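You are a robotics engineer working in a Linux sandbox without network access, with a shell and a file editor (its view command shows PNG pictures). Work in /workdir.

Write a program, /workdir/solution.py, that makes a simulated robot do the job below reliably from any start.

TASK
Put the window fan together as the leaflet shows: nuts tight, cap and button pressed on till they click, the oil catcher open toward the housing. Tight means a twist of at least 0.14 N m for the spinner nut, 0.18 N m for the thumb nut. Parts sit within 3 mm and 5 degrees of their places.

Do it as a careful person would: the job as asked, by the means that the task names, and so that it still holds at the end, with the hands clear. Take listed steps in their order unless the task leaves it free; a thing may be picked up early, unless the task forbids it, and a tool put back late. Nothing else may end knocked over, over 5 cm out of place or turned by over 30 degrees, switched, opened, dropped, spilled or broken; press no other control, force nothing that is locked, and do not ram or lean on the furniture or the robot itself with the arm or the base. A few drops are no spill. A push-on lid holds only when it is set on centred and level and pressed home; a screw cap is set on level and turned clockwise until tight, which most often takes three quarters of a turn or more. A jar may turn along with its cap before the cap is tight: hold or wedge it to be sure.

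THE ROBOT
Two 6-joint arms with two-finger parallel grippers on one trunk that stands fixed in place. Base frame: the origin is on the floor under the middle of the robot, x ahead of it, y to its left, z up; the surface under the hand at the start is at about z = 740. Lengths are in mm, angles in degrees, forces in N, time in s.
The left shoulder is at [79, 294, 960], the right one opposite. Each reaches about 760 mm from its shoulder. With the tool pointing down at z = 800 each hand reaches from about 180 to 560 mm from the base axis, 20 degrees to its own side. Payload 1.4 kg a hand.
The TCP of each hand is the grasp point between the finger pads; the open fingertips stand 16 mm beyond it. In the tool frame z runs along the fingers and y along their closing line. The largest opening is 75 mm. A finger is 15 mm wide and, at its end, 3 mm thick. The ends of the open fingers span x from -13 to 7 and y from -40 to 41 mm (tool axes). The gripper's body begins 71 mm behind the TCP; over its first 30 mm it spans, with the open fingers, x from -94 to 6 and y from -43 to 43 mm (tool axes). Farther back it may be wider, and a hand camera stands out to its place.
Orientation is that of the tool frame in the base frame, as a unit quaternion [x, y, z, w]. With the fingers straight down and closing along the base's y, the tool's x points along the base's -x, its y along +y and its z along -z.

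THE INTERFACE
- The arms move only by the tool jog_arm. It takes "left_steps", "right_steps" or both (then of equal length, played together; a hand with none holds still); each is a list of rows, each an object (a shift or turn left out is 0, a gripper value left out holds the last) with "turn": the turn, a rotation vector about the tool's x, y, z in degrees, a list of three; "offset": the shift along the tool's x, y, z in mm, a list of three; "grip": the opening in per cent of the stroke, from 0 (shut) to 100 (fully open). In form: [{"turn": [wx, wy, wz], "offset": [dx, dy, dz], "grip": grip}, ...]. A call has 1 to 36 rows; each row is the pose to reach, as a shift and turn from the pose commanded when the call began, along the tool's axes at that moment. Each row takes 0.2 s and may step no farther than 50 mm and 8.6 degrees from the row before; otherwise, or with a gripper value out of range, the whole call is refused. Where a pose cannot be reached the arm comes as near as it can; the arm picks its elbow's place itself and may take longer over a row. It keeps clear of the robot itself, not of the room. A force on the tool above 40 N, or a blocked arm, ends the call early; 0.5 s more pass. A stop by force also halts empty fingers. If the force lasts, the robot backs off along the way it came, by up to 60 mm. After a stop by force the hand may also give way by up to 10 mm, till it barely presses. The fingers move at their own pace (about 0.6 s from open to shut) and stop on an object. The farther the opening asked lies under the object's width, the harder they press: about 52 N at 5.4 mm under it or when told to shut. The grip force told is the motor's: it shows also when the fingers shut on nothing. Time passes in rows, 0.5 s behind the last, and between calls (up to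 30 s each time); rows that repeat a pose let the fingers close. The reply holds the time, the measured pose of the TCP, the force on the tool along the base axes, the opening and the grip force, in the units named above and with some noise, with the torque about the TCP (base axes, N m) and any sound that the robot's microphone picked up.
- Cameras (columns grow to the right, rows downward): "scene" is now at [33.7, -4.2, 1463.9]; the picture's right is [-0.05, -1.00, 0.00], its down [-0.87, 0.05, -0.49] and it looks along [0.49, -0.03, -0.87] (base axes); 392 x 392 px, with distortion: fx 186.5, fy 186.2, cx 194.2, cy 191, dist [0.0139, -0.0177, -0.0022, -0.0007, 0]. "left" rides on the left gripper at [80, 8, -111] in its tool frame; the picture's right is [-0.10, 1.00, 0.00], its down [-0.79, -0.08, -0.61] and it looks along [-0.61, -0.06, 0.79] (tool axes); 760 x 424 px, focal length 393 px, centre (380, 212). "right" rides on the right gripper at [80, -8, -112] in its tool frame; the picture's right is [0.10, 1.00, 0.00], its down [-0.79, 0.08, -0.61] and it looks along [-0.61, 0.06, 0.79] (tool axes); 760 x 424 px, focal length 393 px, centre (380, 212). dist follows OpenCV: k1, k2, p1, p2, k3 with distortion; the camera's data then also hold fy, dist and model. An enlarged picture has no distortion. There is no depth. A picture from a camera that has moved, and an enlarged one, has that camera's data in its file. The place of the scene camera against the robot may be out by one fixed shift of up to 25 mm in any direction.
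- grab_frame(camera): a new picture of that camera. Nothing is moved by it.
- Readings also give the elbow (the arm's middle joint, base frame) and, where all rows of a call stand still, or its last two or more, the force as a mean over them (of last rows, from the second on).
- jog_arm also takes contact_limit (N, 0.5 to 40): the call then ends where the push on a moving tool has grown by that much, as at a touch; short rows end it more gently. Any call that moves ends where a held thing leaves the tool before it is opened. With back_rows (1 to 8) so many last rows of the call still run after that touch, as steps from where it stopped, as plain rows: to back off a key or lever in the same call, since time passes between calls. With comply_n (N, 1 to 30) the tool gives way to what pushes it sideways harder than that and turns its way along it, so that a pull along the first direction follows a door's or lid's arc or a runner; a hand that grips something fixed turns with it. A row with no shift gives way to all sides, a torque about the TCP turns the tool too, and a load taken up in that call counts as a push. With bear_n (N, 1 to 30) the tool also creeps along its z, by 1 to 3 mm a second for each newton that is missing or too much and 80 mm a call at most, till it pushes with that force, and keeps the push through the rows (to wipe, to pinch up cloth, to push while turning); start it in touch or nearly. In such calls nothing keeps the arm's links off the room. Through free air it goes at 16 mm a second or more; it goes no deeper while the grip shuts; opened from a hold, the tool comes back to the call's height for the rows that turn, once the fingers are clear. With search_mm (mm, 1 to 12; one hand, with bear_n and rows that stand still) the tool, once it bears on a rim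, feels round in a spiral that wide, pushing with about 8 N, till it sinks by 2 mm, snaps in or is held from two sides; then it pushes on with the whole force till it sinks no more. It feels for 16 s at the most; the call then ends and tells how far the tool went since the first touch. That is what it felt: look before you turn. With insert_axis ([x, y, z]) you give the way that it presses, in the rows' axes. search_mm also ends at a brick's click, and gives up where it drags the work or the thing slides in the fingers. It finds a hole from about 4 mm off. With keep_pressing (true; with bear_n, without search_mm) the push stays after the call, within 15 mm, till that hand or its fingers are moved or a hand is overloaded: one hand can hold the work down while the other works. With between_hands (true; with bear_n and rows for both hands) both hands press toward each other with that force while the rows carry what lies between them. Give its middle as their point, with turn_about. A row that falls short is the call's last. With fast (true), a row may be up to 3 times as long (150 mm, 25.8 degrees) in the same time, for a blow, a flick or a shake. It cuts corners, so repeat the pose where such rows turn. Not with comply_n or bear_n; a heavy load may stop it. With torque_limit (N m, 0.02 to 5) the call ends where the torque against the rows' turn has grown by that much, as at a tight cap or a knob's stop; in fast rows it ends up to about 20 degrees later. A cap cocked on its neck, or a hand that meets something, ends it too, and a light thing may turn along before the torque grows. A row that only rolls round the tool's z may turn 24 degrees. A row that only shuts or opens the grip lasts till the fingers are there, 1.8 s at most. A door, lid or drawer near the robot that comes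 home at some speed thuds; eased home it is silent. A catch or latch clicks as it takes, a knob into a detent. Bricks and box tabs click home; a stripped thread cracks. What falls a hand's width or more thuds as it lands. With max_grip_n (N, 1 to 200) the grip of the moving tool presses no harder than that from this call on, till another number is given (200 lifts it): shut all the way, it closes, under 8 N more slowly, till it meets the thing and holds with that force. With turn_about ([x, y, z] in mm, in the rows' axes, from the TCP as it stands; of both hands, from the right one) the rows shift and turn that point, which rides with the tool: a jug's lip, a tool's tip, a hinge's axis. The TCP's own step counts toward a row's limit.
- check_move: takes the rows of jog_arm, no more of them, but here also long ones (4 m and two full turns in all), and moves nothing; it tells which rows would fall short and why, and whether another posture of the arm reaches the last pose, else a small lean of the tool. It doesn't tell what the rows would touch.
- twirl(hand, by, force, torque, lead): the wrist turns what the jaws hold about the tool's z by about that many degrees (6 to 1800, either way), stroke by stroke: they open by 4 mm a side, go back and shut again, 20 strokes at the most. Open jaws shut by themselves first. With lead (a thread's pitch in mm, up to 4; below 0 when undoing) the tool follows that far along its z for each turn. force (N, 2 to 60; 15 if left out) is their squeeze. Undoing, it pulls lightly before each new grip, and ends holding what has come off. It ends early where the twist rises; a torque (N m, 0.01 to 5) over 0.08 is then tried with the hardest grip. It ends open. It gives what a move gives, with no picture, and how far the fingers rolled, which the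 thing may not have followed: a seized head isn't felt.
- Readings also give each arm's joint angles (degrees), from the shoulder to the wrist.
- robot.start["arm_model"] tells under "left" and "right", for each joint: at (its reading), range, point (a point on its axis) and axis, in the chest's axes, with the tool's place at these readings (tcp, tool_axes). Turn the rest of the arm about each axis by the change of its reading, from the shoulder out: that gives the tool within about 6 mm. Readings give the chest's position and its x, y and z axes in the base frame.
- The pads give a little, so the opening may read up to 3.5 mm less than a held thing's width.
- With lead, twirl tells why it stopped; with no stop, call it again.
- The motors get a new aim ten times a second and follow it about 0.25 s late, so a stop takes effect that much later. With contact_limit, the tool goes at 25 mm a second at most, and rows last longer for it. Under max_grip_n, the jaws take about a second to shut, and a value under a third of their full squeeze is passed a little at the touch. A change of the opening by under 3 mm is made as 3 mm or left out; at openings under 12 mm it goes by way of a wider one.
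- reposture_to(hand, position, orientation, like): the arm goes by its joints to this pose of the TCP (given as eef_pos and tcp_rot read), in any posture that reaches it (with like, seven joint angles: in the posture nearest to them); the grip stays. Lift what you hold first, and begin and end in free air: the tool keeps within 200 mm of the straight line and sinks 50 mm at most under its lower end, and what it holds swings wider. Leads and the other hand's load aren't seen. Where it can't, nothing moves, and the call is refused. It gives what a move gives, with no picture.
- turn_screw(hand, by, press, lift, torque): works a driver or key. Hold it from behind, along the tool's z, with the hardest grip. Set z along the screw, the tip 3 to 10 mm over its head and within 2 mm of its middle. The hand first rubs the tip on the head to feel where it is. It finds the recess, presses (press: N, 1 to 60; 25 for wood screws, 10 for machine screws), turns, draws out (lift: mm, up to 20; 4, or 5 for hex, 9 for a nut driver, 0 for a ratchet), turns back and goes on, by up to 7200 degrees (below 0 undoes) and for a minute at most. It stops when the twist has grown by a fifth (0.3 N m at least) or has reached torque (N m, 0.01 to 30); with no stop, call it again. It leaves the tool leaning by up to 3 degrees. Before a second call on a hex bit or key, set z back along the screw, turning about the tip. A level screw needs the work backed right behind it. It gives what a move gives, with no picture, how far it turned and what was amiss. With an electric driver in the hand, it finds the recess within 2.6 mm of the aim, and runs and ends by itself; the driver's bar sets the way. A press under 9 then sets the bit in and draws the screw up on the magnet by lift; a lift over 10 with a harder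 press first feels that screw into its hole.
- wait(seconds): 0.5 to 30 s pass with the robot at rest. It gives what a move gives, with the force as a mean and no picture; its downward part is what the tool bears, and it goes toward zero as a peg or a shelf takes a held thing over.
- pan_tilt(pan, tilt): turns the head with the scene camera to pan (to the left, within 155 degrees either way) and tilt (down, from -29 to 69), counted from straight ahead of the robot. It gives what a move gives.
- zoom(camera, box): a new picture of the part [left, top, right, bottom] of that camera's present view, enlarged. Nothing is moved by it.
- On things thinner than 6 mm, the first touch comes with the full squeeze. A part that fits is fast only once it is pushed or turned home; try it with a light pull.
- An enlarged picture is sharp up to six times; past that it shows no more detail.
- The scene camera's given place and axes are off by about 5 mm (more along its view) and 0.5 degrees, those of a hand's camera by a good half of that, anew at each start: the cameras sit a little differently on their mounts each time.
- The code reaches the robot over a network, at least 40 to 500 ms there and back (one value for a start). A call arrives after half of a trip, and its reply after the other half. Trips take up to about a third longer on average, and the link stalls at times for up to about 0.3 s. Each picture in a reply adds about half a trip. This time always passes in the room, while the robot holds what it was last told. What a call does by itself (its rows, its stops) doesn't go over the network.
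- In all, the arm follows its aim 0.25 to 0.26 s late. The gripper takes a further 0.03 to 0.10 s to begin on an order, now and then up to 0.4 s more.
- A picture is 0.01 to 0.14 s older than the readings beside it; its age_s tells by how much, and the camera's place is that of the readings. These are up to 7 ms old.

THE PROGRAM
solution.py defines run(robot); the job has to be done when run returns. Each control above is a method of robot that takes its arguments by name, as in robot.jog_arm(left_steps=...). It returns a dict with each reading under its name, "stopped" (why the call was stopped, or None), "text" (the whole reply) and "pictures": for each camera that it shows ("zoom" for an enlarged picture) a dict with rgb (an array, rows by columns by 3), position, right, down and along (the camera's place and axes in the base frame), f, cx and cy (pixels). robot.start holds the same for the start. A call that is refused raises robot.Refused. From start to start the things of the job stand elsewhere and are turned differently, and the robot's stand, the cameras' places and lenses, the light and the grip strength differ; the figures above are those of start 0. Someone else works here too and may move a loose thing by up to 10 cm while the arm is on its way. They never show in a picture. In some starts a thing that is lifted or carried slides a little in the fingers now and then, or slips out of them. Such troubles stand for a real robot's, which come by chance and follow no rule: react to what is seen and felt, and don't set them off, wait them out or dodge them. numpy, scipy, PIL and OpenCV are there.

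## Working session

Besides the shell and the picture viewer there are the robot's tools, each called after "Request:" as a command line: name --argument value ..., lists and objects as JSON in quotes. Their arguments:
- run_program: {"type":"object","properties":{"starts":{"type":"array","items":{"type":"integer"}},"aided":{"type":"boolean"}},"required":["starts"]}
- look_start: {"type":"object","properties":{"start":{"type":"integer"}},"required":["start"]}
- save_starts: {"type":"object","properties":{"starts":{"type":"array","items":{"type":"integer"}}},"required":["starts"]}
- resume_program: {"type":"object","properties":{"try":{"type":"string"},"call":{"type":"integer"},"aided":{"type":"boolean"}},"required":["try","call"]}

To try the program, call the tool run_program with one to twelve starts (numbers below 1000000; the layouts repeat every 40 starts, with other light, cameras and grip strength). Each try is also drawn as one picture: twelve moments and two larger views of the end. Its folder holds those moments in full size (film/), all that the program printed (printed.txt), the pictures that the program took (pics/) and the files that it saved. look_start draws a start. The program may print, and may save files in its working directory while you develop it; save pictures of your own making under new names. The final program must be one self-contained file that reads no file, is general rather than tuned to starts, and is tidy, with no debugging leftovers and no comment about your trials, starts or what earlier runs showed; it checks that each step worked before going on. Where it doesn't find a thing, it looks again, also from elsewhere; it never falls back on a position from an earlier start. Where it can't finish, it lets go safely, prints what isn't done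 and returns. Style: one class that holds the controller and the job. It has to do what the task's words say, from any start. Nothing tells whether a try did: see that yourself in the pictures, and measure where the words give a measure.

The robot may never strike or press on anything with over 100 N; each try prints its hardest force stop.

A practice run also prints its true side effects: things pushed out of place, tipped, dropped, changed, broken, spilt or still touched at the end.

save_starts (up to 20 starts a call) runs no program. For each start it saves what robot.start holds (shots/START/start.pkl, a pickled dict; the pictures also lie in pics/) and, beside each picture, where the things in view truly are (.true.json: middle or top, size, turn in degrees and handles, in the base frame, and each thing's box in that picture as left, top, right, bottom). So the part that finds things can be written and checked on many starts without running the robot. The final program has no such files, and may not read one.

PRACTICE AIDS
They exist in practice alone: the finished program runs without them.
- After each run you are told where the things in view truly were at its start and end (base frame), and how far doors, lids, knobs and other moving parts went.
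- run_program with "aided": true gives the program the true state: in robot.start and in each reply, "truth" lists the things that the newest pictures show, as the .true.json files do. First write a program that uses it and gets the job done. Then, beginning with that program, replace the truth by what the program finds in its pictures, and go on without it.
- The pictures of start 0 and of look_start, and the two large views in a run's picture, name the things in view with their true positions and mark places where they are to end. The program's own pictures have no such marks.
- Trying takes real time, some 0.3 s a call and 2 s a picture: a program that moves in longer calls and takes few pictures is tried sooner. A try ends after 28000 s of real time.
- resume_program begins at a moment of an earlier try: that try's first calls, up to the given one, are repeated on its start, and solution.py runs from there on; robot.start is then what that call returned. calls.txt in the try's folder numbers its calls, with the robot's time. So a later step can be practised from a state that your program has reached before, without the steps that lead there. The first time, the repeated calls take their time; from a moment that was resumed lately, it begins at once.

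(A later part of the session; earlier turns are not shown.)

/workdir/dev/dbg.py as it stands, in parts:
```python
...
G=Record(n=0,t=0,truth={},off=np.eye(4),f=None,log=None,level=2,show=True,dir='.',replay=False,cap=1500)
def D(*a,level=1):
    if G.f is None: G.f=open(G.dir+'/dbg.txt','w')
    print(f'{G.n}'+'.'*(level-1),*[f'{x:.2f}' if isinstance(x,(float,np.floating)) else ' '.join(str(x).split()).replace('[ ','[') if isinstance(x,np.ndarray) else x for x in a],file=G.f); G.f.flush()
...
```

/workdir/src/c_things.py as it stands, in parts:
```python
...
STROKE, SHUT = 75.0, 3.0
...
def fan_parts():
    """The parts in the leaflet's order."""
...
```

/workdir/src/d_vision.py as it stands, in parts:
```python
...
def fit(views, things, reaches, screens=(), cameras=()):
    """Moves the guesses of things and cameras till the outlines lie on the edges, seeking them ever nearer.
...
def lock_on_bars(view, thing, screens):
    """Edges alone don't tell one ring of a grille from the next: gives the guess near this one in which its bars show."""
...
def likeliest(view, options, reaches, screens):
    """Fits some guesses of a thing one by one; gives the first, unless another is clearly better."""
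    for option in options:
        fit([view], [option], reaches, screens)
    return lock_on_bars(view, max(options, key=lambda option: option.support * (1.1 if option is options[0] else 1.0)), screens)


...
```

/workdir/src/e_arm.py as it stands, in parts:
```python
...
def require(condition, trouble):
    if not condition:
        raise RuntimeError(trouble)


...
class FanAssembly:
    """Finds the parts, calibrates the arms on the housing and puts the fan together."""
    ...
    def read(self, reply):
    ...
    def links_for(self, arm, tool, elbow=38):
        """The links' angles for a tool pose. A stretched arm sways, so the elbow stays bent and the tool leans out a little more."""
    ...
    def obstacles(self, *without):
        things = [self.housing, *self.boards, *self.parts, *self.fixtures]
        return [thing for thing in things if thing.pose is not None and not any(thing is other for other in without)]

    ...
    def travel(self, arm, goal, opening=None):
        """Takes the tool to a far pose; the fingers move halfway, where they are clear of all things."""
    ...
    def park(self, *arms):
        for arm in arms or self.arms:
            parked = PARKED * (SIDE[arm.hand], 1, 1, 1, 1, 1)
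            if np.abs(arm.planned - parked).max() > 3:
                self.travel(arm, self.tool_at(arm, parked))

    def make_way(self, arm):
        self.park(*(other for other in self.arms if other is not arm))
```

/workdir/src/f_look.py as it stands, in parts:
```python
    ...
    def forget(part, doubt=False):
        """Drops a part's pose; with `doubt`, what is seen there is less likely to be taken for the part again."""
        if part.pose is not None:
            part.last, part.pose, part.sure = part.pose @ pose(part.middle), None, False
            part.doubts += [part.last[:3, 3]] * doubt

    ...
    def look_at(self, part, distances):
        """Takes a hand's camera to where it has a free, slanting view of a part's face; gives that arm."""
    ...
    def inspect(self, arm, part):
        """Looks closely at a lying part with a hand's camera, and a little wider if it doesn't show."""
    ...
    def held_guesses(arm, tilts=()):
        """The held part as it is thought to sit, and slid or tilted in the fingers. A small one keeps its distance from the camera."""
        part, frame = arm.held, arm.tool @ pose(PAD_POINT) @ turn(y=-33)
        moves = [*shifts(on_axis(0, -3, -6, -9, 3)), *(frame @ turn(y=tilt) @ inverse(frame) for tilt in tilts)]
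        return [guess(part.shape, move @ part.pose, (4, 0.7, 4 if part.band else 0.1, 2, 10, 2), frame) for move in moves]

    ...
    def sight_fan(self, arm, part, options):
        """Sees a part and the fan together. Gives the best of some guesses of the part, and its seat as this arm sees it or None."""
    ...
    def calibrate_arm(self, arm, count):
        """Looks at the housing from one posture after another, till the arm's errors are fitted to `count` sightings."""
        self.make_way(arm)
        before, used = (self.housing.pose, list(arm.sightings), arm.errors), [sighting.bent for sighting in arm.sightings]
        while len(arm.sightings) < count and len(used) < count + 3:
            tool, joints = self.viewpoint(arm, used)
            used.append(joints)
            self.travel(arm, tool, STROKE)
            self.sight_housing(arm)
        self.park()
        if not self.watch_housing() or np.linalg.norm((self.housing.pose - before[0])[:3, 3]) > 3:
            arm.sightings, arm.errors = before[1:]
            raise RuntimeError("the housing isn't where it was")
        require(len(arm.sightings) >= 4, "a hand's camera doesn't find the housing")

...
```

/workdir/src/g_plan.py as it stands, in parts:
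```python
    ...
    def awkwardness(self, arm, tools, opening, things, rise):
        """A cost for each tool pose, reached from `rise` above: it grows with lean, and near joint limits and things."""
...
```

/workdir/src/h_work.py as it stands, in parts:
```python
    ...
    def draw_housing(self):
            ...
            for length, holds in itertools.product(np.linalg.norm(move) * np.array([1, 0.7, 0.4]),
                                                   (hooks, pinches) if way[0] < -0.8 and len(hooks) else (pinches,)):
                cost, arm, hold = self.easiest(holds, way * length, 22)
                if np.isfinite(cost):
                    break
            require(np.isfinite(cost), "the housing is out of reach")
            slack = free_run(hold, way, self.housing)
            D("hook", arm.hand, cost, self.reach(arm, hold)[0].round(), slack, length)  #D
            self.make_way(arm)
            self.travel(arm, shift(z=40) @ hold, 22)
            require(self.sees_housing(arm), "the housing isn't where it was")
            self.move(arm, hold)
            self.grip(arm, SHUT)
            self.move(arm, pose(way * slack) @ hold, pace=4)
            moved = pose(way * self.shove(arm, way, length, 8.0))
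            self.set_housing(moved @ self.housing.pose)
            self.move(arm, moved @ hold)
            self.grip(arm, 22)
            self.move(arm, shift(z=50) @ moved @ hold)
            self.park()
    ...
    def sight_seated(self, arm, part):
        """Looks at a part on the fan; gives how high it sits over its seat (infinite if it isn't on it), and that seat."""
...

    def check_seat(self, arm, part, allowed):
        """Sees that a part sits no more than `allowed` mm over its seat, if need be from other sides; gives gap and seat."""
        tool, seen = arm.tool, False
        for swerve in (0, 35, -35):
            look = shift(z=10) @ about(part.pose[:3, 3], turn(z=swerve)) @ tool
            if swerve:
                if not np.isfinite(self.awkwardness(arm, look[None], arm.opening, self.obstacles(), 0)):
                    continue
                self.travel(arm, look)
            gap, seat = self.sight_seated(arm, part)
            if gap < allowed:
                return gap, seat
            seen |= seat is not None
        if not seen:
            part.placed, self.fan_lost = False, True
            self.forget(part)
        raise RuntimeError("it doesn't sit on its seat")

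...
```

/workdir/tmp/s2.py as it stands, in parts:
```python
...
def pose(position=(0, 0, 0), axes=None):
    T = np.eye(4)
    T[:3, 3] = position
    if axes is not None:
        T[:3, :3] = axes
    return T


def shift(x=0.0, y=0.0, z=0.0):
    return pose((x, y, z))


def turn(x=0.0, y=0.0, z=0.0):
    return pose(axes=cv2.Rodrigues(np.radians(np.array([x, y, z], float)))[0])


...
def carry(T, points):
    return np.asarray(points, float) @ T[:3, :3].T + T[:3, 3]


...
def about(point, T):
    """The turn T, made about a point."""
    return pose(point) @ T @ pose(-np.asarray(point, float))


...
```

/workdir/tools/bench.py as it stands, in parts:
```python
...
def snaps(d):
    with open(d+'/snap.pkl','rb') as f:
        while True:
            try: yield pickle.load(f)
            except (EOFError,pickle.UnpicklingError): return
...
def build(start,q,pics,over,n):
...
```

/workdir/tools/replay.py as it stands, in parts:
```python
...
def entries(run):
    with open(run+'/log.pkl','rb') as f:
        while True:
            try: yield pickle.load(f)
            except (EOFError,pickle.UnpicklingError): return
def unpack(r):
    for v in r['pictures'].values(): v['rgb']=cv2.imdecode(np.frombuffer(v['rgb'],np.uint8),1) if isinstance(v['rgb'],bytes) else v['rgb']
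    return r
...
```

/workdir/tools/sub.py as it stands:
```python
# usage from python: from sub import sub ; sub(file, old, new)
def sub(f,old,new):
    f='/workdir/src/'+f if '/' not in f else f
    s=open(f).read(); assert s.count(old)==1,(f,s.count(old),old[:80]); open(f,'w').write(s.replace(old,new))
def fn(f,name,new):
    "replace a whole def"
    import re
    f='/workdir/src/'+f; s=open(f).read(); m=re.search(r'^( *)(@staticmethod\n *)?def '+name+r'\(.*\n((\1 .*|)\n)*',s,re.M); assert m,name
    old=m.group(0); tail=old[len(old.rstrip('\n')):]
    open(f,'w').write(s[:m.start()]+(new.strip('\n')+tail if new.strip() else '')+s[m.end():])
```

```bash
cd /workdir && cat src/e_arm.py src/g_plan.py; cat tools/build.sh; ls tmp/STOP 2>/dev/null
```

```text
# ---------------------------------------------------------------- the controller and the job

PARKED = np.array([60.0, -12.0, 92.0, 82.0, 0.0, 0.0])
ON_TABLE, FAN_PLAY = (30, 30, 0.01, 0.01, 0.01, 5), (1.2, 1.2, 1.2, 0.2, 0.2, 0.6)
NO_LOAD, BEARING = np.zeros(6), np.array([0, 0, -1.5, 0, 0, 0])
FULL_LEAD = FRICTION_LAG + BACKLASH
HOVER = 35
SEATED = 3.5
ATTEMPTS = 6
TIGHTER = 0.25
SIGHTING_NOISE = np.array([0.6, 0.6, 0.5, 0.1, 0.1, 0.12])


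def require(condition, trouble):
    if not condition:
        raise RuntimeError(trouble)


def push(force, twist=0.0):
    """A load: a force (N) and a torque about the upright (N m)."""
    return np.r_[force, twist * UP]


class FanAssembly:
    """Finds the parts, calibrates the arms on the housing and puts the fan together."""

    def __init__(self, robot):
        self.robot = robot
        self.arms = [Record(hand=hand, errors=USUAL_ERRORS.copy(), sightings=[], links=np.zeros(6), lead=np.zeros(6),
                            bias=np.zeros(6), strain=np.zeros(6), aim_known=True, held=None, grasp=None) for hand in SIDE]
        self.clicks, self.fan_lost = 0, False
        self.read(robot.start)
        for arm in self.arms:
            arm.aim, arm.planned, arm.first = arm.reading, arm.links, arm.links
        self.housing, self.parts, self.boards = fan_housing(), fan_parts(), []
        trunk = add_solid(new_shape(), np.concatenate([corners((-200, -430, 700), (x, 430, z)) for x, z in ((180, 870), (168, 888))]))
        self.fixtures = [Record(pose=np.eye(4), shape=add_solid(trunk, corners((-200, -60, 875), (60, 60, 1500))))]
        self.scene = self.overview = self.chart = None
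        self.head_turns = itertools.cycle(((0, 60), (0, 50), (15, 60), (-15, 60), (0, 68)))

    # ------------------------------------------------------------ talking to the robot

    def call(self, control, **arguments):
        reply = getattr(self.robot, control)(**arguments)
        self.read(reply)
        return reply

    def read(self, reply):
        self.clicks += bool(re.search(r"heard:.*(snap|click)", reply["text"]))
        for arm in self.arms:
            if arm.hand + "_eef_pos" in reply:
                arm.reading = pose(reply[arm.hand + "_eef_pos"], Rotation.from_quat(reply[arm.hand + "_tcp_rot"]).as_matrix())
                arm.joints = arm_joints(arm.hand, arm.reading)[0]
                arm.links = np.clip(arm.links, arm.joints - BACKLASH, arm.joints + BACKLASH)
                arm.opening, arm.posture = reply[arm.hand + "_grip_width"], list(reply[arm.hand + "_joint angles"])
                arm.tool, arm.twist = self.tool_at(arm, arm.links), reply[arm.hand + "_wrist_torque"][2]
                if arm.held:
                    arm.held.pose = arm.tool @ arm.grasp

    # ------------------------------------------------------------ moving

    @staticmethod
    def tool_at(arm, links):
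        return true_tool(arm.hand, links + sag(arm.hand, links), arm.errors)

    @staticmethod
    def reach(arm, tools):
        """The joint angles for true tool poses, sag aside, and how many degrees they keep from their limits."""
        joints, spare = arm_joints(arm.hand, inverse(base_error(arm.hand, arm.errors)) @ tools)
        joints = joints - arm.errors[:6]
        return joints, np.minimum(spare + 3, np.minimum(joints - JOINT_LOW, JOINT_HIGH - joints).min(-1))

    def links_for(self, arm, tool, elbow=38):
        """The links' angles for a tool pose. A stretched arm sways, so the elbow stays bent and the tool leans out a little more."""
        joints = self.reach(arm, tool)[0]
        links = joints - sag(arm.hand, joints)
        if links[2] < elbow:
            links += (elbow - links[2]) * np.array([0, -0.5, 1, -0.5, 0, 0])
            miss = carry(tool, PAD_POINT) - carry(self.tool_at(arm, links), PAD_POINT)
            rates = np.radians(1000 * self.levers(arm, links)[[0, 1, 3], :3])
            links[[0, 1, 3]] += np.linalg.lstsq(rates.T, miss * 20 / max(20, np.linalg.norm(miss)), rcond=0.05)[0]
        return np.clip(links, JOINT_LOW + 1 - arm.errors[:6].clip(max=0), JOINT_HIGH - 1 - arm.errors[:6].clip(0))

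    def rest(self, arm):
        """Has the arm aim at where it stands: after a stop, the pose that it was last told isn't known."""
        arm.aim, arm.planned = arm.reading, arm.links
        arm.lead, arm.bias, arm.strain = np.zeros((3, 6))
        try:
            self.call("reposture_to", hand=arm.hand, position=arm.aim[:3, 3].tolist(), like=arm.posture,
                      orientation=Rotation.from_matrix(arm.aim[:3, :3]).as_quat().tolist())
            arm.aim_known = True
        except self.robot.Refused:
            arm.aim_known = False

    def drive(self, arm, commands, opening=None, **options):
        """Commands one set of joint angles after another; tells whether they were played without a stop by twist."""
        poses, stride = [arm.aim], 2 if "fast" in options else 1
        for joints in commands:
            last, T = poses[-1], arm_frames(arm.hand, np.clip(joints, JOINT_LOW + (0, 0, 11, 0, 0, 0), JOINT_HIGH))[-1]
            step = to_six(inverse(last) @ T)
            count = 1 + int(max(np.linalg.norm(step[:3]) / 45, np.linalg.norm(step[3:]) / 6.5) / stride)
            poses += [between(last, T, (k + 1) / count) for k in range(count)]
        for batch in np.array_split(poses[1:], 1 + (len(poses) - 2) * stride // 24):
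            steps = [to_six(inverse(arm.aim) @ T) for T in batch]
            rows = [{"offset": step[:3].tolist(), "turn": step[3:].tolist()} for step in steps]
            if opening is not None:
                rows[0]["grip"] = float(np.clip(100 * opening / STROKE, 0, 100))
            reply = self.call("jog_arm", **{arm.hand + "_steps": rows}, **options)
            arm.aim = arm.aim @ from_six(steps[-1])
            if "robot's body" in reply["text"]:
                self.fixtures[0].pose = shift(6, 0, 4) @ self.fixtures[0].pose
            if reply["stopped"] or "out of reach" in reply["text"]:
                for each in self.arms:
                    self.rest(each)
                require("torque_limit" in options and reply["stopped"], "the arm was stopped on its way")
                return False
        if not arm.aim_known:
            self.rest(arm)
        return True

    @staticmethod
    def levers(arm, links):
        frames = arm_frames(arm.hand, links + arm.errors[:6])
        return jacobian(frames, carry(frames[-1], PAD_POINT))

    def strains(self, arm, links):
        """Turns a load that the fingertips put on something into how far the joints' aims must run ahead."""
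        return SERVO_GIVE[:, None] * self.levers(arm, links)

    def follow(self, arm, path, load=NO_LOAD, opening=None, **options):
        """Leads the links along a path, ahead of their friction, and ends up putting a load on what the tool touches."""
        strain, commands = self.strains(arm, path[-1]) @ (load + push(UP * (arm.held.weight if arm.held else 0))), []
        for links, part in zip(path, np.linspace(0, 1, len(path) + 1)[1:]):
            arm.lead = np.clip(arm.lead + 5 * (links - arm.planned), -FULL_LEAD, FULL_LEAD)
            arm.planned = links
            commands.append(links + arm.lead + arm.bias + arm.strain + part * (strain - arm.strain))
        moved = np.ptp([arm.links, *path], axis=0) > 0.8
        arm.links, arm.strain = np.where(moved, path[-1] - 30 * arm.lead, arm.links), strain
        return self.drive(arm, commands + commands[-1:], opening, **options)

    def move(self, arm, goal, load=NO_LOAD, pace=8.0, opening=None):
        """Takes the tool along a straight line, by `pace` mm a row."""
        start = self.tool_at(arm, arm.planned)
        step = to_six(inverse(start) @ goal)
        count = 2 + int(max(np.linalg.norm(step[:3]) / pace, np.linalg.norm(step[3:]) / 5.5))
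        self.follow(arm, [self.links_for(arm, between(start, goal, (k + 1) / count)) for k in range(count)], load, opening)

    def trim(self, arm):
        """Shifts the aims of the joints against what they fell short by, for the tool's further way down."""
        miss = arm.planned - arm.links
        idle = np.abs(self.links_for(arm, shift(z=-4) @ arm.tool) - arm.links) < np.abs(miss)
        turn_back = idle & (miss * arm.lead < 0) & (np.abs(miss) > 0.12)
        arm.lead = np.where(turn_back, np.sign(miss) * FULL_LEAD, arm.lead)
        arm.bias = (arm.bias + 0.6 * miss * ~turn_back).clip(-3, 3)

    def settle(self, arm, goal, across, upright, points=PAD_POINT):
        """Takes the tool to a pose in free air, till some points that ride on it are no farther off than so many mm."""
        for _ in range(5):
            miss = carry(arm.tool, points) - carry(goal, points)
            if np.linalg.norm(miss / (across, across, upright), axis=-1).max() < 1:
                return
            self.move(arm, goal, pace=5)
            self.trim(arm)
            D("  settle", (carry(arm.tool, PAD_POINT) - carry(goal, PAD_POINT)).round(1), arm.planned - arm.links, level=2)  #D
        require(np.linalg.norm(carry(arm.tool, PAD_POINT) - carry(goal, PAD_POINT)) < upright + 6, "the hand doesn't get to its place")

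    def grip(self, arm, opening, squeeze=200):
        self.drive(arm, [arm.planned + arm.lead + arm.bias + arm.strain] * 3, opening, max_grip_n=squeeze)

    def obstacles(self, *without):
        things = [self.housing, *self.boards, *self.parts, *self.fixtures]
        return [thing for thing in things if thing.pose is not None and not any(thing is other for other in without)]

    @staticmethod
    def balls(arm):
        if not arm.held:
            return gripper_balls(arm.opening)
        points = carry(arm.grasp, arm.held.body[::1 + len(arm.held.body) // 160 | 1])
        return np.r_[gripper_balls(arm.opening), np.c_[points, np.ones(len(points))]]

    def ways_up(self, arm, tool):
        """Ever higher ways off a tool pose, each as the links' angles at its corners; far out, they also draw the arm in."""
        inward = (arm_base(arm.hand) - tool[:3, 3]) * (1, 1, 0)
        pull = unit(inward) * np.clip(np.linalg.norm(inward) - 400, 0, 130)
        for offsets in ([], [30 * UP], [70 * UP], [40 * UP, 80 * UP + pull], [120 * UP], [70 * UP, 120 * UP + pull], [90 * UP, 180 * UP + pull]):
            yield [self.links_for(arm, pose(offset) @ tool, 38 if offset[2] < 75 else 45) for offset in offsets]

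    def route(self, arm, goal):
        """A path to a far pose that rises at either end as much as the things on the way ask for."""
        start, things, balls = self.tool_at(arm, arm.planned), self.obstacles(arm.held), self.balls(arm)
        gaps = clearance(np.array([start, goal]), balls, things, 30) - 3
        ups, downs, best = list(self.ways_up(arm, start)), list(self.ways_up(arm, goal)), (-np.inf, None)
        for up, down in sorted(itertools.product(range(len(ups)), repeat=2), key=sum):
            stops = [arm.planned, *ups[up], *downs[down][::-1], self.links_for(arm, goal)]
            path = np.concatenate([np.linspace(p, q, 2 + int(np.abs((q - p) / (2.5, 2.5, 3, 4, 4, 5)).max()))[1:]
                                   for p, q in zip(stops, stops[1:])])
            bend = sag(arm.hand, path.mean(0))
            tools = np.array([true_tool(arm.hand, links + bend, arm.errors) for links in path])
            apart = np.linalg.norm(tools[:, None, :2, 3] - (start[:2, 3], goal[:2, 3]), axis=2)
            spare = (clearance(tools, balls, things, 26) - (gaps + 0.3 * apart).min(1).clip(max=25)).min()
            if spare > best[0] + 1:
                best = spare, path
            if spare > -1:
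                break
        if best[0] < -2: D("TIGHT travel", best[0], gaps)  #D
        return best[1]

    def travel(self, arm, goal, opening=None):
        """Takes the tool to a far pose; the fingers move halfway, where they are clear of all things."""
        arm.bias, path = np.zeros(6), self.route(arm, goal)
        if opening is not None and abs(opening - arm.opening) > 3 and len(path) > 1:
            self.follow(arm, path[:len(path) // 2])
            path = path[len(path) // 2:]
        self.follow(arm, path, opening=opening)
        if path[-5:, 2].min() < 43:
            self.call("wait", seconds=1.5)

    def park(self, *arms):
        for arm in arms or self.arms:
            parked = PARKED * (SIDE[arm.hand], 1, 1, 1, 1, 1)
            if np.abs(arm.planned - parked).max() > 3:
                self.travel(arm, self.tool_at(arm, parked))

    def make_way(self, arm):
        self.park(*(other for other in self.arms if other is not arm))

    # ------------------------------------------------------------ choosing grasps

    def awkwardness(self, arm, tools, opening, things, rise):
        """A cost for each tool pose, reached from `rise` above: it grows with lean, and near joint limits and things."""
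        shape, tools = tools.shape[:-2], tools.reshape(-1, 4, 4)
        cost = np.full(len(tools), np.inf)
        keep = np.flatnonzero((tools[:, 2, 2] < -0.45) & (np.abs(tools[:, 2, 1]) < 0.55))
        low = tools[keep]
        high = shifts(rise * way_off(low)) @ low
        joints, spare = self.reach(arm, low)
        spare, across = np.minimum(spare, self.reach(arm, high)[1]), (-SIDE[arm.hand] * joints[:, 0] - 45).clip(0)
        keep, low, high, spare, across = (a[spare > 6] for a in (keep, low, high, spare, across))
        gap = clearance(low, gripper_balls(opening), things, 5.0)
        keep, low, high, spare, across, gap = (a[gap > 0.8] for a in (keep, low, high, spare, across, gap))
        gap = np.minimum(gap, clearance(high, gripper_balls(opening), self.fixtures, 5.0)).clip(0.01)
        lean = np.degrees(np.arccos(-low[:, 2, 2].clip(-1, 1)))
        cost[keep] = (lean / 30) ** 2 + lean / 60 + 8 * np.abs(low[:, 2, 1]) + 12 / spare + 3 / gap + across / 20
        return cost.reshape(shape)

    def hidden_share(self, arm, part, tools):
        """How much of a lying part other things hide from a hand's camera, for some tool poses."""
        eyes = (tools @ true_mount(arm.hand, arm.errors))[:, :3, 3]
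        frames = [(thing.shape, inverse(thing.pose)) for thing in self.obstacles(part, *self.boards, *self.fixtures)]
        return np.mean([np.any([hidden(shape, carry(T, point), carry(T, eyes)) for shape, T in frames], 0)
                        for point in carry(part.pose, part.middle) + circle(part.radius, 0, 6)], 0)

    def station(self, part, T, seated=False):
        """For a pose of a part: what each way of holding it costs there, by arm, and the tool pose that does so."""
        tools, things = T @ grasps_of(part), [*self.obstacles(part), Record(shape=part.shape, pose=T)]
        opening, rise = (part.width + 8, part.engage + 22) if seated else (part.width + 12, HOVER)
        # A loose part may fall the last bit onto its seat, and beside a thin one the fingers may brush the ground.
        slack = shift(z=5 if seated and not part.fastening else 1.5 * (part.middle[2] < 3))
        cost = np.array([self.awkwardness(arm, slack @ tools, opening, things, rise) for arm in self.arms])
        cost += 0.12 * (part.grips[:, 2] - part.grips[:, 2].min())[:, None, None, None]
        if T is part.pose and not part.band:
            for arm, costs in zip(self.arms, cost):
                costs[np.isfinite(costs)] += 8 * self.hidden_share(arm, part, shift(z=HOVER) @ tools[np.isfinite(costs)])
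        if seated and isinstance(part.fastening, float):
            cost = np.mean([np.roll(cost, k, 3) for k in range(7)], 0)
        best = cost.argmin(3)[:, :, :, None]
        return Record(cost=np.take_along_axis(cost, best, 3) * (2 if seated and part.fastening else 1), seated=seated,
                      tools=np.take_along_axis(tools[None], best[..., None, None], 3))

    def free_spots(self, part):
        """Where a part may be put down: one place near it and one that both arms reach."""
        spots, size = [], np.linalg.norm(part.body[:, :2], axis=1).max()
        bare = cv2.blur(np.maximum(*(likeness(self.chart.hues, colour) for colour in (TABLE_COLOUR, BOARD_COLOUR))), (41, 41))
        points = grid(range(230, 520, 30), range(-480, 481, 30), (BOARD_TOP + 6,))
        rim = np.r_[circle(size, 0), circle(size / 2, 0, 12), circle(0, 0, 1)]
        room = clearance(shifts(points + 100 * UP), np.c_[rim, np.zeros(len(rim))],
                         [Record(shape=t.shape, pose=shift(z=100) @ t.pose) for t in self.obstacles(part, *self.boards)], 70)
        for point, free in zip(points[room > 20], room[room > 20]):
            inside = max((BOARD_HALF - np.abs(carry(inverse(board.pose), point)[:2])).min() for board in self.boards)
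            if inside > 45 or inside < -part.radius - 25 and bare[tuple(chart_cells(self.chart, point))] > 0.3:
                spots.append((np.r_[point[:2], BOARD_TOP if inside > 0 else TABLE], 70 - min(free, 1.5 * abs(inside))))
        def stretch(spot):
            return [max(0, abs(np.linalg.norm((spot - arm_base(hand))[:2]) - 330) - 50) for hand in SIDE]
        for trouble in (lambda spot: min(stretch(spot)) + 0.2 * np.linalg.norm(spot - part.pose[:3, 3]), lambda spot: max(stretch(spot))):
            if spots:
                yield min(spots, key=lambda s: trouble(s[0]) + 2 * s[1])[0]

    def plan(self, part):
        """The next carry of a part: to its seat or, to take it anew, to a free spot. Gives the arm and both tool poses."""
        start, goal = self.station(part, part.pose), self.station(part, self.housing.pose @ part.seat, True)
        due = part is next(other for other in self.parts if not other.done)
        best, stations = ((start.cost + goal.cost).min() if due else np.inf, goal), []
        yaws = np.array([turn(z=a) for a in range(0, 360, 45)])
        flat, on_side = yaws[:{2: 4, 4: 8}.get(part.turns, 1)], [] if part.band else yaws @ turn(x=-90)
        first, second = (on_side, flat @ turn(x=180 * (part.pose[2, 2] < 0))) if part.turns == 4 else (flat, on_side)
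        for lyings, good in ((first, 11), (second, 40)):
            if best[0] < good:
                break
            for spot, lying in itertools.product(self.free_spots(part), lyings):
                middle = spot - UP * carry(lying, part.body - part.middle)[:, 2].min()
                stations.append(self.station(part, pose(middle) @ lying @ pose(-part.middle)))
            drops = [self.leaning(station) for station in stations] if not part.band else stations
            rest = np.array([(station.cost + goal.cost).min() for station in stations])
            rest = [min(own, *((station.cost + drop.cost).min() + other for drop, other in zip(drops, rest)))
                    for station, own in zip(stations, rest)]
            best = min([best, *(((start.cost + drop.cost).min() + own, drop) for drop, own in zip(drops, rest))], key=lambda b: b[0])
        D("plan", part.name, best[0], "direct", (start.cost + goal.cost).min(), "pick", start.cost.min(), "place", goal.cost.min(), best[1].seated)  #D
        if not np.isfinite(best[0]):
            self.forget(part, doubt=True)
            raise RuntimeError("no hand can take it as it lies")
        way = np.unravel_index((start.cost + best[1].cost).argmin(), start.cost.shape)
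        D("  way", self.arms[way[0]].hand, part.grips[way[1]], way[2] * 5 - 180, self.reach(self.arms[way[0]], start.tools[way])[0].round(), self.reach(self.arms[way[0]], best[1].tools[way])[0].round())  #D
        return Record(arm=self.arms[way[0]], grasp=inverse(part.pose) @ start.tools[way], end=best[1].tools[way], seated=best[1].seated)

    @staticmethod
    def leaning(station):
        """The same station for a small part that may be let go leaning a little, and settles by itself."""
        costs = np.array([np.roll(station.cost, k, 2) + abs(k) for k in range(-2, 3)])
        tools, best = np.array([np.roll(station.tools, k, 2) for k in range(-2, 3)]), costs.argmin(0)[None]
        return Record(cost=costs.min(0), tools=np.take_along_axis(tools, best[..., None, None], 0)[0], seated=False)

    def stroke_for(self, part):
        """The arm and the tool poses, 10 degrees apart, for a long clockwise stroke round a nut that is nearly home."""
        tools, best = (self.housing.pose @ part.seat @ grasps_of(part))[-1, 36:46, ::-1, 0], (-np.inf, None, None)
        for arm in self.arms:
            costs = self.awkwardness(arm, tools, part.width + 9, self.obstacles(part), 25)
            for ring, cost in zip(tools.reshape(-1, 36, 4, 4), costs.reshape(-1, 36)):
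                for first, count in itertools.product(np.flatnonzero(np.isfinite(cost)), range(5, 23)):
                    run = np.arange(first, first + count) % 36
                    merit = -40 / count - cost[run].max()
                    if merit > best[0]:
                        best = merit, arm, ring[run]
        require(best[1], "no hand can turn it")
        return best[1:]

#!/bin/bash
# build.sh final | build.sh dev/xx.py
cd /workdir
if [ "$1" = final ]; then cat src/*.py | grep -v '#D$' > solution.py; else cat src/*.py dev/dbg.py ${1:-dev/main.py} > solution.py; fi
python -m py_compile solution.py && wc -l solution.py
```

```bash
cd /workdir && cat tools/t_aim.py tools/aim_sum.py && ls runs | tail -30
```

```text
# offline: sight_fan with a held part, under several priors
import bench
from bench import *
import re,io
run=sys.argv[1]; G.f=io.StringIO(); G.show=False; rows=[]
P=[(3,3,1,.2,.2,1),(1.3,1.3,1.3,.2,.2,.6),(.7,.7,.7,.15,.15,.4),(.4,.4,.4,.1,.1,.25)]
for st in sys.argv[2:]:
    d=f'/workdir/runs/{run}_start{st}'; want={}; done=0
    for l in open(d+'/dbg.txt'):
        if ' DONE ' in l: done+=1
        if '  seat ' in l: want[int(l.split()[0])-(not fan_parts()[done].band)]=[]
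    S=list(snaps(d)); over=None
    for k,(name,kw,r) in enumerate(entries(d)):
        if k==0: start=unpack(r)
        elif name=='grab_frame' and kw['camera']=='scene': over=r
        for n in (k,k-1):
            if n in want and name in('zoom','grab_frame'): want[n].append(r)
    for n,pics in want.items():
        q=[x for x in S if x['n']<=n][-1]
        if not any(a['held'] for a in q['arms']): continue
        es=[]
        for p in P:
            bench.FAN_PLAY=p; s=build(start,q,[unpack(r) for r in pics],over,n); arm=[a for a in s.arms if a.held][0]; part=arm.held
            held,seat=s.sight_fan(arm,part,s.held_guesses(arm)); t=np.array(eval(TRUEZ(part)[1:].split('/')[0]))
            es.append(np.full(3,np.nan) if seat is None else carry(held.pose,part.middle)-carry(seat,part.middle)-t)
        rows.append((st,n,[k for k,p in enumerate(s.parts) if p is part][0],np.array(es)))
pickle.dump(rows,open(f'/workdir/tmp/aim_{run}_{sys.argv[2]}.pkl','wb'))
import pickle,glob,numpy as np
np.set_printoptions(precision=1,suppress=True,linewidth=200)
R=[r for f in glob.glob('/workdir/tmp/aim_*.pkl') for r in pickle.load(open(f,'rb'))]
for k in range(11):
    E=np.array([r[3] for r in R if r[2]==k]); h=np.linalg.norm(E[...,:2],axis=-1)
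    print(k,len(E),'rms',np.sqrt(np.nanmean(h**2,0)).round(2).tolist(),'max',np.nanmax(h,0),'z',np.nanmean(E[...,2],0),'zmax',np.nanmax(abs(E[...,2]),0),'nan',np.isnan(h).sum(0),'mean',np.nanmean(E[:,1,:2],0))
for r in R:
    h=np.linalg.norm(r[3][:,:2],axis=1)
    if not h.max()<2.8: print(r[:3],*r[3])
017_start15
017_start17
017_start19
017_start3
017_start4
017_start6
017_start7
017_start9
018_start12
018_start14
018_start15
018_start16
018_start18
018_start19
018_start41
018_start42
018_start47
018_start48
018_start50
018_start53
019_start20
019_start21
019_start22
019_start23
019_start24
019_start25
019_start26
019_start27
019_start28
019_start29
```

```bash
cd /workdir/tools && cat > t_aim2.py <<'E'
# offline: sight_fan with a held part, under two scorings of likeliest
import bench
from bench import *
import re,io
run=sys.argv[1]; G.f=io.StringIO(); G.show=False; rows=[]
def mk(power):
    def likeliest(view, options, reaches, screens):
        for option in options:
            fit([view], [option], reaches, screens)
        return lock_on_bars(view, max(options, key=lambda option: option.support * option.match**power * (1.1 if option is options[0] else 1.0)), screens)
    return likeliest
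for st in sys.argv[2:]:
    d=f'/workdir/runs/{run}_start{st}'; want={}; done=0
    for l in open(d+'/dbg.txt'):
        if ' DONE ' in l: done+=1
        if '  seat ' in l: want[int(l.split()[0])-(not fan_parts()[done].band)]=[]
    S=list(snaps(d)); over=None
    for k,(name,kw,r) in enumerate(entries(d)):
        if k==0: start=unpack(r)
        elif name=='grab_frame' and kw['camera']=='scene': over=r
        for n in (k,k-1):
            if n in want and name in('zoom','grab_frame'): want[n].append(r)
    for n,pics in want.items():
        q=[x for x in S if x['n']<=n][-1]
        if not any(a['held'] for a in q['arms']): continue
        es=[]
        for p in (0,1):
            bench.likeliest=mk(p); s=build(start,q,[unpack(r) for r in pics],over,n); arm=[a for a in s.arms if a.held][0]; part=arm.held
            held,seat=s.sight_fan(arm,part,s.held_guesses(arm))
            es.append(np.r_[carry(held.pose,part.middle)-carry(part.pose,part.middle),held.match])
        if np.abs(es[0]-es[1])[:3].max()>0.7: print(st,n,part.name,es[0].round(2),es[1].round(2),flush=True)
E
(timeout 560 python3 t_aim2.py 019 28 25 21 23 20 > ../tmp/a2a.txt 2>&1 &) ; timeout 560 python3 t_aim2.py 019 26 22 24 27 29 > ../tmp/a2b.txt 2>&1; sleep 5; cat ../tmp/a2a.txt ../tmp/a2b.txt
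```

```text
28 269 red washer [ 0.06 -0.04  4.94  0.77] [-0.02 -0.03 -0.01  1.  ]
26 515 fan guard [ 0.09 -0.37 -0.35  0.58] [  0.09 -11.81  -5.06   0.75]
26 1132 guard cap [ 1.26  0.73 -1.51  0.91] [ 0.12  0.12 -0.06  0.91]
```

```bash
cd /workdir && python3 - <<'E'
import sys; sys.path.insert(0,'/workdir/tools')
from sub import sub, fn
import inspect; print(inspect.getsource(sub)); print(inspect.getsource(fn))
E
grep -n "TROUBLE" -B12 runs/019_start23/dbg.txt | cut -c1-220 | head -50
```

```text
def sub(f,old,new):
    f='/workdir/src/'+f if '/' not in f else f
    s=open(f).read(); assert s.count(old)==1,(f,s.count(old),old[:80]); open(f,'w').write(s.replace(old,new))

def fn(f,name,new):
    "replace a whole def"
    import re
    f='/workdir/src/'+f; s=open(f).read(); m=re.search(r'^( *)(@staticmethod\n *)?def '+name+r'\(.*\n((\1 .*|)\n)*',s,re.M); assert m,name
    old=m.group(0); tail=old[len(old.rstrip('\n')):]
    open(f,'w').write(s[:m.start()]+(new.strip('\n')+tail if new.strip() else '')+s[m.end():])

216-164   lower 59.09 61.57 [-0.1 -0.9 61.6 -0.4 -0.1 0.2] 
217-165   lower 54.09 58.43 [-0.2 -1. 58.4 -0.5 -0. 0.2] 
218-166   lower 49.09 50.19 [0.2 0.2 50.2 -0.1 -0.2 0.1] 
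219-167   lower 37.09 45.85 [-1. -0. 45.8 -0.4 0.4 -0.2] 
220-168   lower 25.09 44.95 [-2.5 0.9 44.9 0.1 1.8 -0.7] 
221-170   jiggle 42.38 [0.7 -0.4 42.4 0.1 0.5 0. ] 
222-171   lower 27.45 30.54 [0.4 -0.9 30.5 -0.1 0.4 0.1] 
223-172   lower 15.45 18.37 [0.6 -0.7 18.4 -0.1 0.4 0.1] 
224-173   lower 3.45 6.00 [0.3 -0.6 6. -0.3 0.4 0.1] 
225-174   lower 1.45 3.70 [0.3 -0.3 3.7 -0.2 0.3 0.1] 
226-179  seat using 0.89 15 [-0. 0.1 0.2 -0.3] part 0.00 [-0. 0. -0. 0. 0. 0.]
227-182  seat using 0.82 64 [-0.6 -0.1 0.3 -0.4] part 0.00 [-0. 0. -0. 0. 0. 0.]
228:182 TROUBLE it doesn't sit on its seat
```

```bash
cd /workdir && python3 - <<'E'
import sys; sys.path.insert(0,'/workdir/tools')
from sub import sub, fn
sub('d_vision.py','''    return lock_on_bars(view, max(options, key=lambda option: option.support * (1.1 if option is options[0] else 1.0)), screens)
''','''    best = max(options, key=lambda option: max(option.support, 1) * option.match * (1.1 if option is options[0] else 1.0))
    return lock_on_bars(view, best, screens)
''')
fn('h_work.py','check_seat','''
    def look_round(self, arm, part):
        """Yields an arm that looks at a part on the fan: as it stands, swung round it either way, and from farther off."""
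        tool = arm.tool
        yield arm
        for swerve in (35, -35):
            look = shift(z=10) @ about(part.pose[:3, 3], turn(z=swerve)) @ tool
            if np.isfinite(self.awkwardness(arm, look[None], arm.opening, self.obstacles(), 0)):
                self.travel(arm, look)
                yield arm
        yield self.look_at(part, (170, 220, 280))

    def check_seat(self, arm, part, allowed):
        """Sees that a part sits no more than `allowed` mm over its seat; gives gap and seat."""
        seen = False
        for onlooker in self.look_round(arm, part):
            gap, seat = self.sight_seated(onlooker, part)
            if gap < allowed:
                return gap, seat
            seen |= seat is not None
        if not seen:
            part.placed, self.fan_lost = False, True
            self.forget(part)
        raise RuntimeError("it doesn't sit on its seat")
''')
sub('h_work.py','''        self.make_way(arm)
        self.travel(arm, shift(z=28) @ stroke[middle], part.width + 12)
        gap, seat = self.check_seat(arm, part, part.engage)
''','''        above = shift(z=28) @ stroke[middle]
        self.go_alone(arm, above, part.width + 12)
        gap, seat = self.check_seat(arm, part, part.engage)
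        if not np.allclose(arm.planned, self.links_for(arm, above)):
            self.go_alone(arm, above, part.width + 12)
''')
E
grep -n "make_way" -A1 src/*.py
```

```text
src/e_arm.py:224:    def make_way(self, arm):
src/e_arm.py-225-        self.park(*(other for other in self.arms if other is not arm))
--
src/f_look.py:169:        self.make_way(arm)
src/f_look.py-170-        self.travel(arm, tool, STROKE)
--
src/f_look.py:377:        self.make_way(arm)
src/f_look.py-378-        before, used = (self.housing.pose, list(arm.sightings), arm.errors), [sighting.bent for sighting in arm.sightings]
--
src/h_work.py:46:            self.make_way(arm)
src/h_work.py-47-            self.travel(arm, shift(z=40) @ hold, 22)
--
src/h_work.py:75:        self.make_way(arm)
src/h_work.py-76-        self.travel(arm, shift(z=30) @ tool, SHUT)
--
src/h_work.py:137:            self.make_way(arm)
src/h_work.py-138-            self.travel(arm, pose(HOVER * way_off(tool)) @ tool, part.width + 14)
--
src/h_work.py:326:        self.make_way(arm)
src/h_work.py-327-        self.travel(arm, shift(z=15) @ tool, SHUT)
```

```bash
cd /workdir && python3 - <<'E'
import sys,re; sys.path.insert(0,'/workdir/tools')
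from sub import sub, fn
fn('h_work.py','look_round','')
fn('h_work.py','check_seat','''
    def check_seat(self, arm, part, allowed):
        """Sees that a part sits no more than `allowed` mm over its seat, if need be from elsewhere; gives gap and seat."""
        looks = [shift(z=10) @ about(part.pose[:3, 3], turn(z=swerve)) @ arm.tool for swerve in (35, -35)]
        sights = [self.sight_seated(arm, part)]
        for look in looks:
            if sights[-1][0] >= allowed and np.isfinite(self.awkwardness(arm, look[None], arm.opening, self.obstacles(), 0)):
                self.travel(arm, look)
                sights.append(self.sight_seated(arm, part))
        if all(seat is None for _, seat in sights):
            sights.append(self.sight_seated(self.look_at(part, (170, 220, 280)), part))
            if sights[-1][1] is None:
                part.placed, self.fan_lost = False, True
                self.forget(part)
        require(sights[-1][0] < allowed, "it doesn't sit on its seat")
        return sights[-1]
''')
fn('e_arm.py','make_way','''
    def go_alone(self, arm, goal, opening):
        """Takes the other arm out of the way, and this one to a far pose."""
        self.park(*(other for other in self.arms if other is not arm))
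        self.travel(arm, goal, opening)
''')
for f in ('f_look.py','h_work.py'):
    s=open('/workdir/src/'+f).read()
    s=re.sub(r' *self\.make_way\(arm\)\n( *)self\.travel\(',r'\1self.go_alone(',s)
    open('/workdir/src/'+f,'w').write(s)
sub('f_look.py','''        self.make_way(arm)
        before, used''','''        before, used''')
sub('f_look.py','''            used.append(joints)
            self.travel(arm, tool, STROKE)''','''            used.append(joints)
            self.go_alone(arm, tool, STROKE)''')
E
grep -n "make_way\|go_alone\|look_round" src/*.py dev/*.py tools/*.py; sed -n '/def sight_seated/,/def press(/p' src/h_work.py | tail -28; cat tools/t_gap.py
```

```text
src/e_arm.py:224:    def go_alone(self, arm, goal, opening):
src/f_look.py:169:        self.go_alone(arm, tool, STROKE)
src/f_look.py:380:            self.go_alone(arm, tool, STROKE)
src/h_work.py:46:            self.go_alone(arm, shift(z=40) @ hold, 22)
src/h_work.py:74:        self.go_alone(arm, shift(z=30) @ tool, SHUT)
src/h_work.py:135:            self.go_alone(arm, pose(HOVER * way_off(tool)) @ tool, part.width + 14)
src/h_work.py:315:        self.go_alone(arm, shift(z=15) @ tool, SHUT)
src/h_work.py:336:        self.go_alone(arm, above, part.width + 12)
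src/h_work.py:339:            self.go_alone(arm, above, part.width + 12)
dev/t3.py:7:        s.make_way(arm); b=heading(target-arm_base(arm.hand)); used=[]
dev/t3.py:18:    arm=s.arms[1]; s.make_way(arm); s.travel(arm,shift(380,-150,950)@tool_down(0,0),30); res=[]
tools/t_hook.py:9:            n=int(l.split()[0]); s=load(run,st,n+2); s.make_way=lambda a:0; G.f=io.StringIO(); got=[]
            sight = unit(found.pose[:3, 3] - (arm.tool @ true_mount(arm.hand, arm.errors))[:3, 3])
            off -= sight * (off[:2] @ sight[:2]) / (sight[:2] @ sight[:2] + 0.2)
        turned = np.linalg.norm(to_six(inverse(like(part, seat, found.pose)) @ found.pose)[3:])
        D(" gap", off.round(1), turned, TRUEZ(part))  #D
        if np.linalg.norm(off[:2]) > 4 or turned > 9:
            return np.inf, seat
        part.pose = shift(z=off[2]) @ home
        return off[2], seat

    def check_seat(self, arm, part, allowed):
        """Sees that a part sits no more than `allowed` mm over its seat, if need be from elsewhere; gives gap and seat."""
        looks = [shift(z=10) @ about(part.pose[:3, 3], turn(z=swerve)) @ arm.tool for swerve in (35, -35)]
        sights = [self.sight_seated(arm, part)]
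        for look in looks:
            if sights[-1][0] >= allowed and np.isfinite(self.awkwardness(arm, look[None], arm.opening, self.obstacles(), 0)):
                self.travel(arm, look)
                sights.append(self.sight_seated(arm, part))
        if all(seat is None for _, seat in sights):
            sights.append(self.sight_seated(self.look_at(part, (170, 220, 280)), part))
            if sights[-1][1] is None:
                part.placed, self.fan_lost = False, True
                self.forget(part)
        require(sights[-1][0] < allowed, "it doesn't sit on its seat")
        return sights[-1]

    # ------------------------------------------------------------ fastening

    def press(self, arm, forces):
# offline: sight_seated and inspect on logged moments
from bench import *
import re,io
run=sys.argv[1]; out={}; G.f=io.StringIO(); G.show=False; bad=[]
for st in sys.argv[2:]:
    d=f'/workdir/runs/{run}_start{st}'; done=0
    for l in open(d+'/dbg.txt'):
        m=re.match(r'(\d+)\.? +(\w+)',l)
        if not m: continue
        n,w=int(m[1]),m[2]
        if w=='DONE': done+=1
        if w=='gap':
            band=fan_parts()[done].band; s=load(run,st,n-(not band)); part=s.parts[done]; g,seat=s.sight_seated(s.arm,part); z=int(TRUEZ(part).split(',')[2].split(']')[0])
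            out.setdefault(part.name,[]).append(f"{g-z:+.0f}" if abs(g-z)<2 else f"({st}:{n} {g:.1f} T{z})")
        if w=='inspect':
            s=load(run,st,n); part=s.parts[done]; G.f=io.StringIO()
            try:
                s.inspect(s.arm,part); t=G.f.getvalue().strip().split('\n')[-1]; e=np.array(re.search(r'err \[(.*?)\]',t)[1].split(),float)
                if np.linalg.norm(e)>4.2 or part.turns==4: bad.append(f"{st}:{n} {part.name} {re.search(r' (\d\.\d\d) ',t)[1]} {re.search('tilt.*?yaw',t)[0]} e{e} sure {part.sure} j3 {s.arm.links[2]:.0f}")
            except RuntimeError as e: bad.append(f'{st}:{n} {part.name} FAIL')
for k,v in out.items(): print(k,*v)
print(*bad,sep='\n')
```

```bash
cd /workdir && cat dev/main.py; sed -n 1,40p dev/dbg.py; cat tools/s.sh
```

```text
def run(robot):
  try:
    s=FanAssembly(robot if G.replay else Rec(robot)); G.s=s; s.assemble()
    v=s.scene_view(s.housing.pose[:3,3]+60*UP,160); SHOW(v,[],'end'); D('END',*[TRUEZ(p) for p in s.parts])
  except Exception: D(_tb.format_exc())


# ---- dev only
import pickle as _pk, os as _os, time as _time, traceback as _tb
np.set_printoptions(precision=2,suppress=True,linewidth=250)
G=Record(n=0,t=0,truth={},off=np.eye(4),f=None,log=None,level=2,show=True,dir='.',replay=False,cap=1500)
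def D(*a,level=1):
    if G.f is None: G.f=open(G.dir+'/dbg.txt','w')
    print(f'{G.n}'+'.'*(level-1),*[f'{x:.2f}' if isinstance(x,(float,np.floating)) else ' '.join(str(x).split()).replace('[ ','[') if isinstance(x,np.ndarray) else x for x in a],file=G.f); G.f.flush()
def SHOW(view,things,tag):
    if not G.show: return
    im=np.ascontiguousarray(view.rgb[...,::-1].astype(np.uint8))
    for t,c in zip(things,((0,0,255),(0,200,0),(255,0,255),(255,100,0))*9):
        for u in traced(view,t)[1]: cv2.circle(im,(int(u[0]*16),int(u[1]*16)),12,c,-1,cv2.LINE_AA,4)
    cv2.imwrite(f'{G.dir}/o{G.n:04d}_{tag}.jpg',im)
def WHERE(part,gauge=False):
    if part.pose is None: return 'NONE'
    H=part.name=='housing'; T=part.pose@pose((0,-21,59.5) if H else part.middle); ts=G.truth.get('window fan housing' if H else part.name)
    s=f'{T[:3,3].round(1)} tilt {angle(T[:3,2],UP):.0f} dir {heading(T[:3,2]):.0f} yaw {heading(T[:3,0]):.1f}'
    if ts:
        t=min(ts,key=lambda t:np.linalg.norm(t['centre']-T[:3,3]))
        if gauge: G.off=pose((*t['centre'][:2],0))@turn(z=wrap(t['yaw']-heading(T[:3,0]))*.5)@pose((*-T[:2,3],0))
        s+=f" | err {(carry(G.off,T[:3,3])-t['centre']).round(1)} tilt {t['tilt']} yaw {t['yaw']}"
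    return ' '.join(s.split())
def _note(r):
    G.t=r.get('t',G.t); by={}
    if 'left_eef_pos' in r: G.r=r
    for t in r.get('truth') or (): by.setdefault(t['name'],[]).append(t)
    for k,v in by.items():
        if k=='thumb nut' and len(v)==1: v=v+sorted(G.truth.get(k,[]),key=lambda t:-np.linalg.norm(np.subtract(t['centre'],v[0]['centre'])))[:1]
        G.truth[k]=v
def _pack(r):
    r=dict(r); r['pictures']={k:{**v,'rgb':cv2.imencode('.png',np.asarray(v['rgb']),[cv2.IMWRITE_PNG_COMPRESSION,1])[1].tobytes()} for k,v in r.get('pictures',{}).items()}; return r
def SNAP(s):
    arms=[{**{k:v for k,v in vars(a).items() if k!='sightings'},'held':[k for k,p in enumerate(s.parts) if p is a.held]} for a in s.arms]
    return dict(n=G.n,arms=arms,parts=[(p.pose,p.placed) for p in s.parts],housing=s.housing.pose,boards=[(b.pose,b.home) for b in s.boards],scene=s.scene and s.scene.pose,fixtures=[f.pose for f in s.fixtures],off=G.off,truth=G.truth)
class Rec:
    def __init__(s,robot):
        s.t0=_time.time(); s.snap=open('snap.pkl','wb'); s.robot=robot; s.start=robot.start; s.Refused=robot.Refused; G.log=open('log.pkl','wb'); _pk.dump(('start',{},_pack(robot.start)),G.log); _note(robot.start)
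    def __getattr__(s,name):
#!/bin/bash
# s.sh run : short summary of each start
for d in /workdir/runs/$1_start*; do echo "== $(basename $d) $(grep DONE $d/dbg.txt | awk '{printf "%s ",$1}')"; grep -E 'TROUBLE|TEXT|Error|TIGHT|board|REFUSED|^[0-9]* found|line ' $d/dbg.txt | grep -v -E 'heard: (snap|click).\]|torque grew' | cut -c1-${2:-170} | head -${3:-14}; grep END $d/dbg.txt | sed -E 's#/-?[0-9]+( |$)# #g'; done
```

```bash
cd /workdir && cat > dev/far.py <<'E'
_cs=FanAssembly.check_seat
def _far(self,arm,part,allowed):
    r=_cs(self,arm,part,allowed)
    g=self.sight_seated(self.look_at(part,(170,220,280)),part)
    D('FAR',part.name,float(r[0]),float(g[0]),None if g[1] is None else (g[1][:3,3]-r[1][:3,3]).round(1))
    return r
FanAssembly.check_seat=_far
E
cat dev/main.py >> dev/far.py; tools/build.sh dev/far.py
```

```text
2080 solution.py
```

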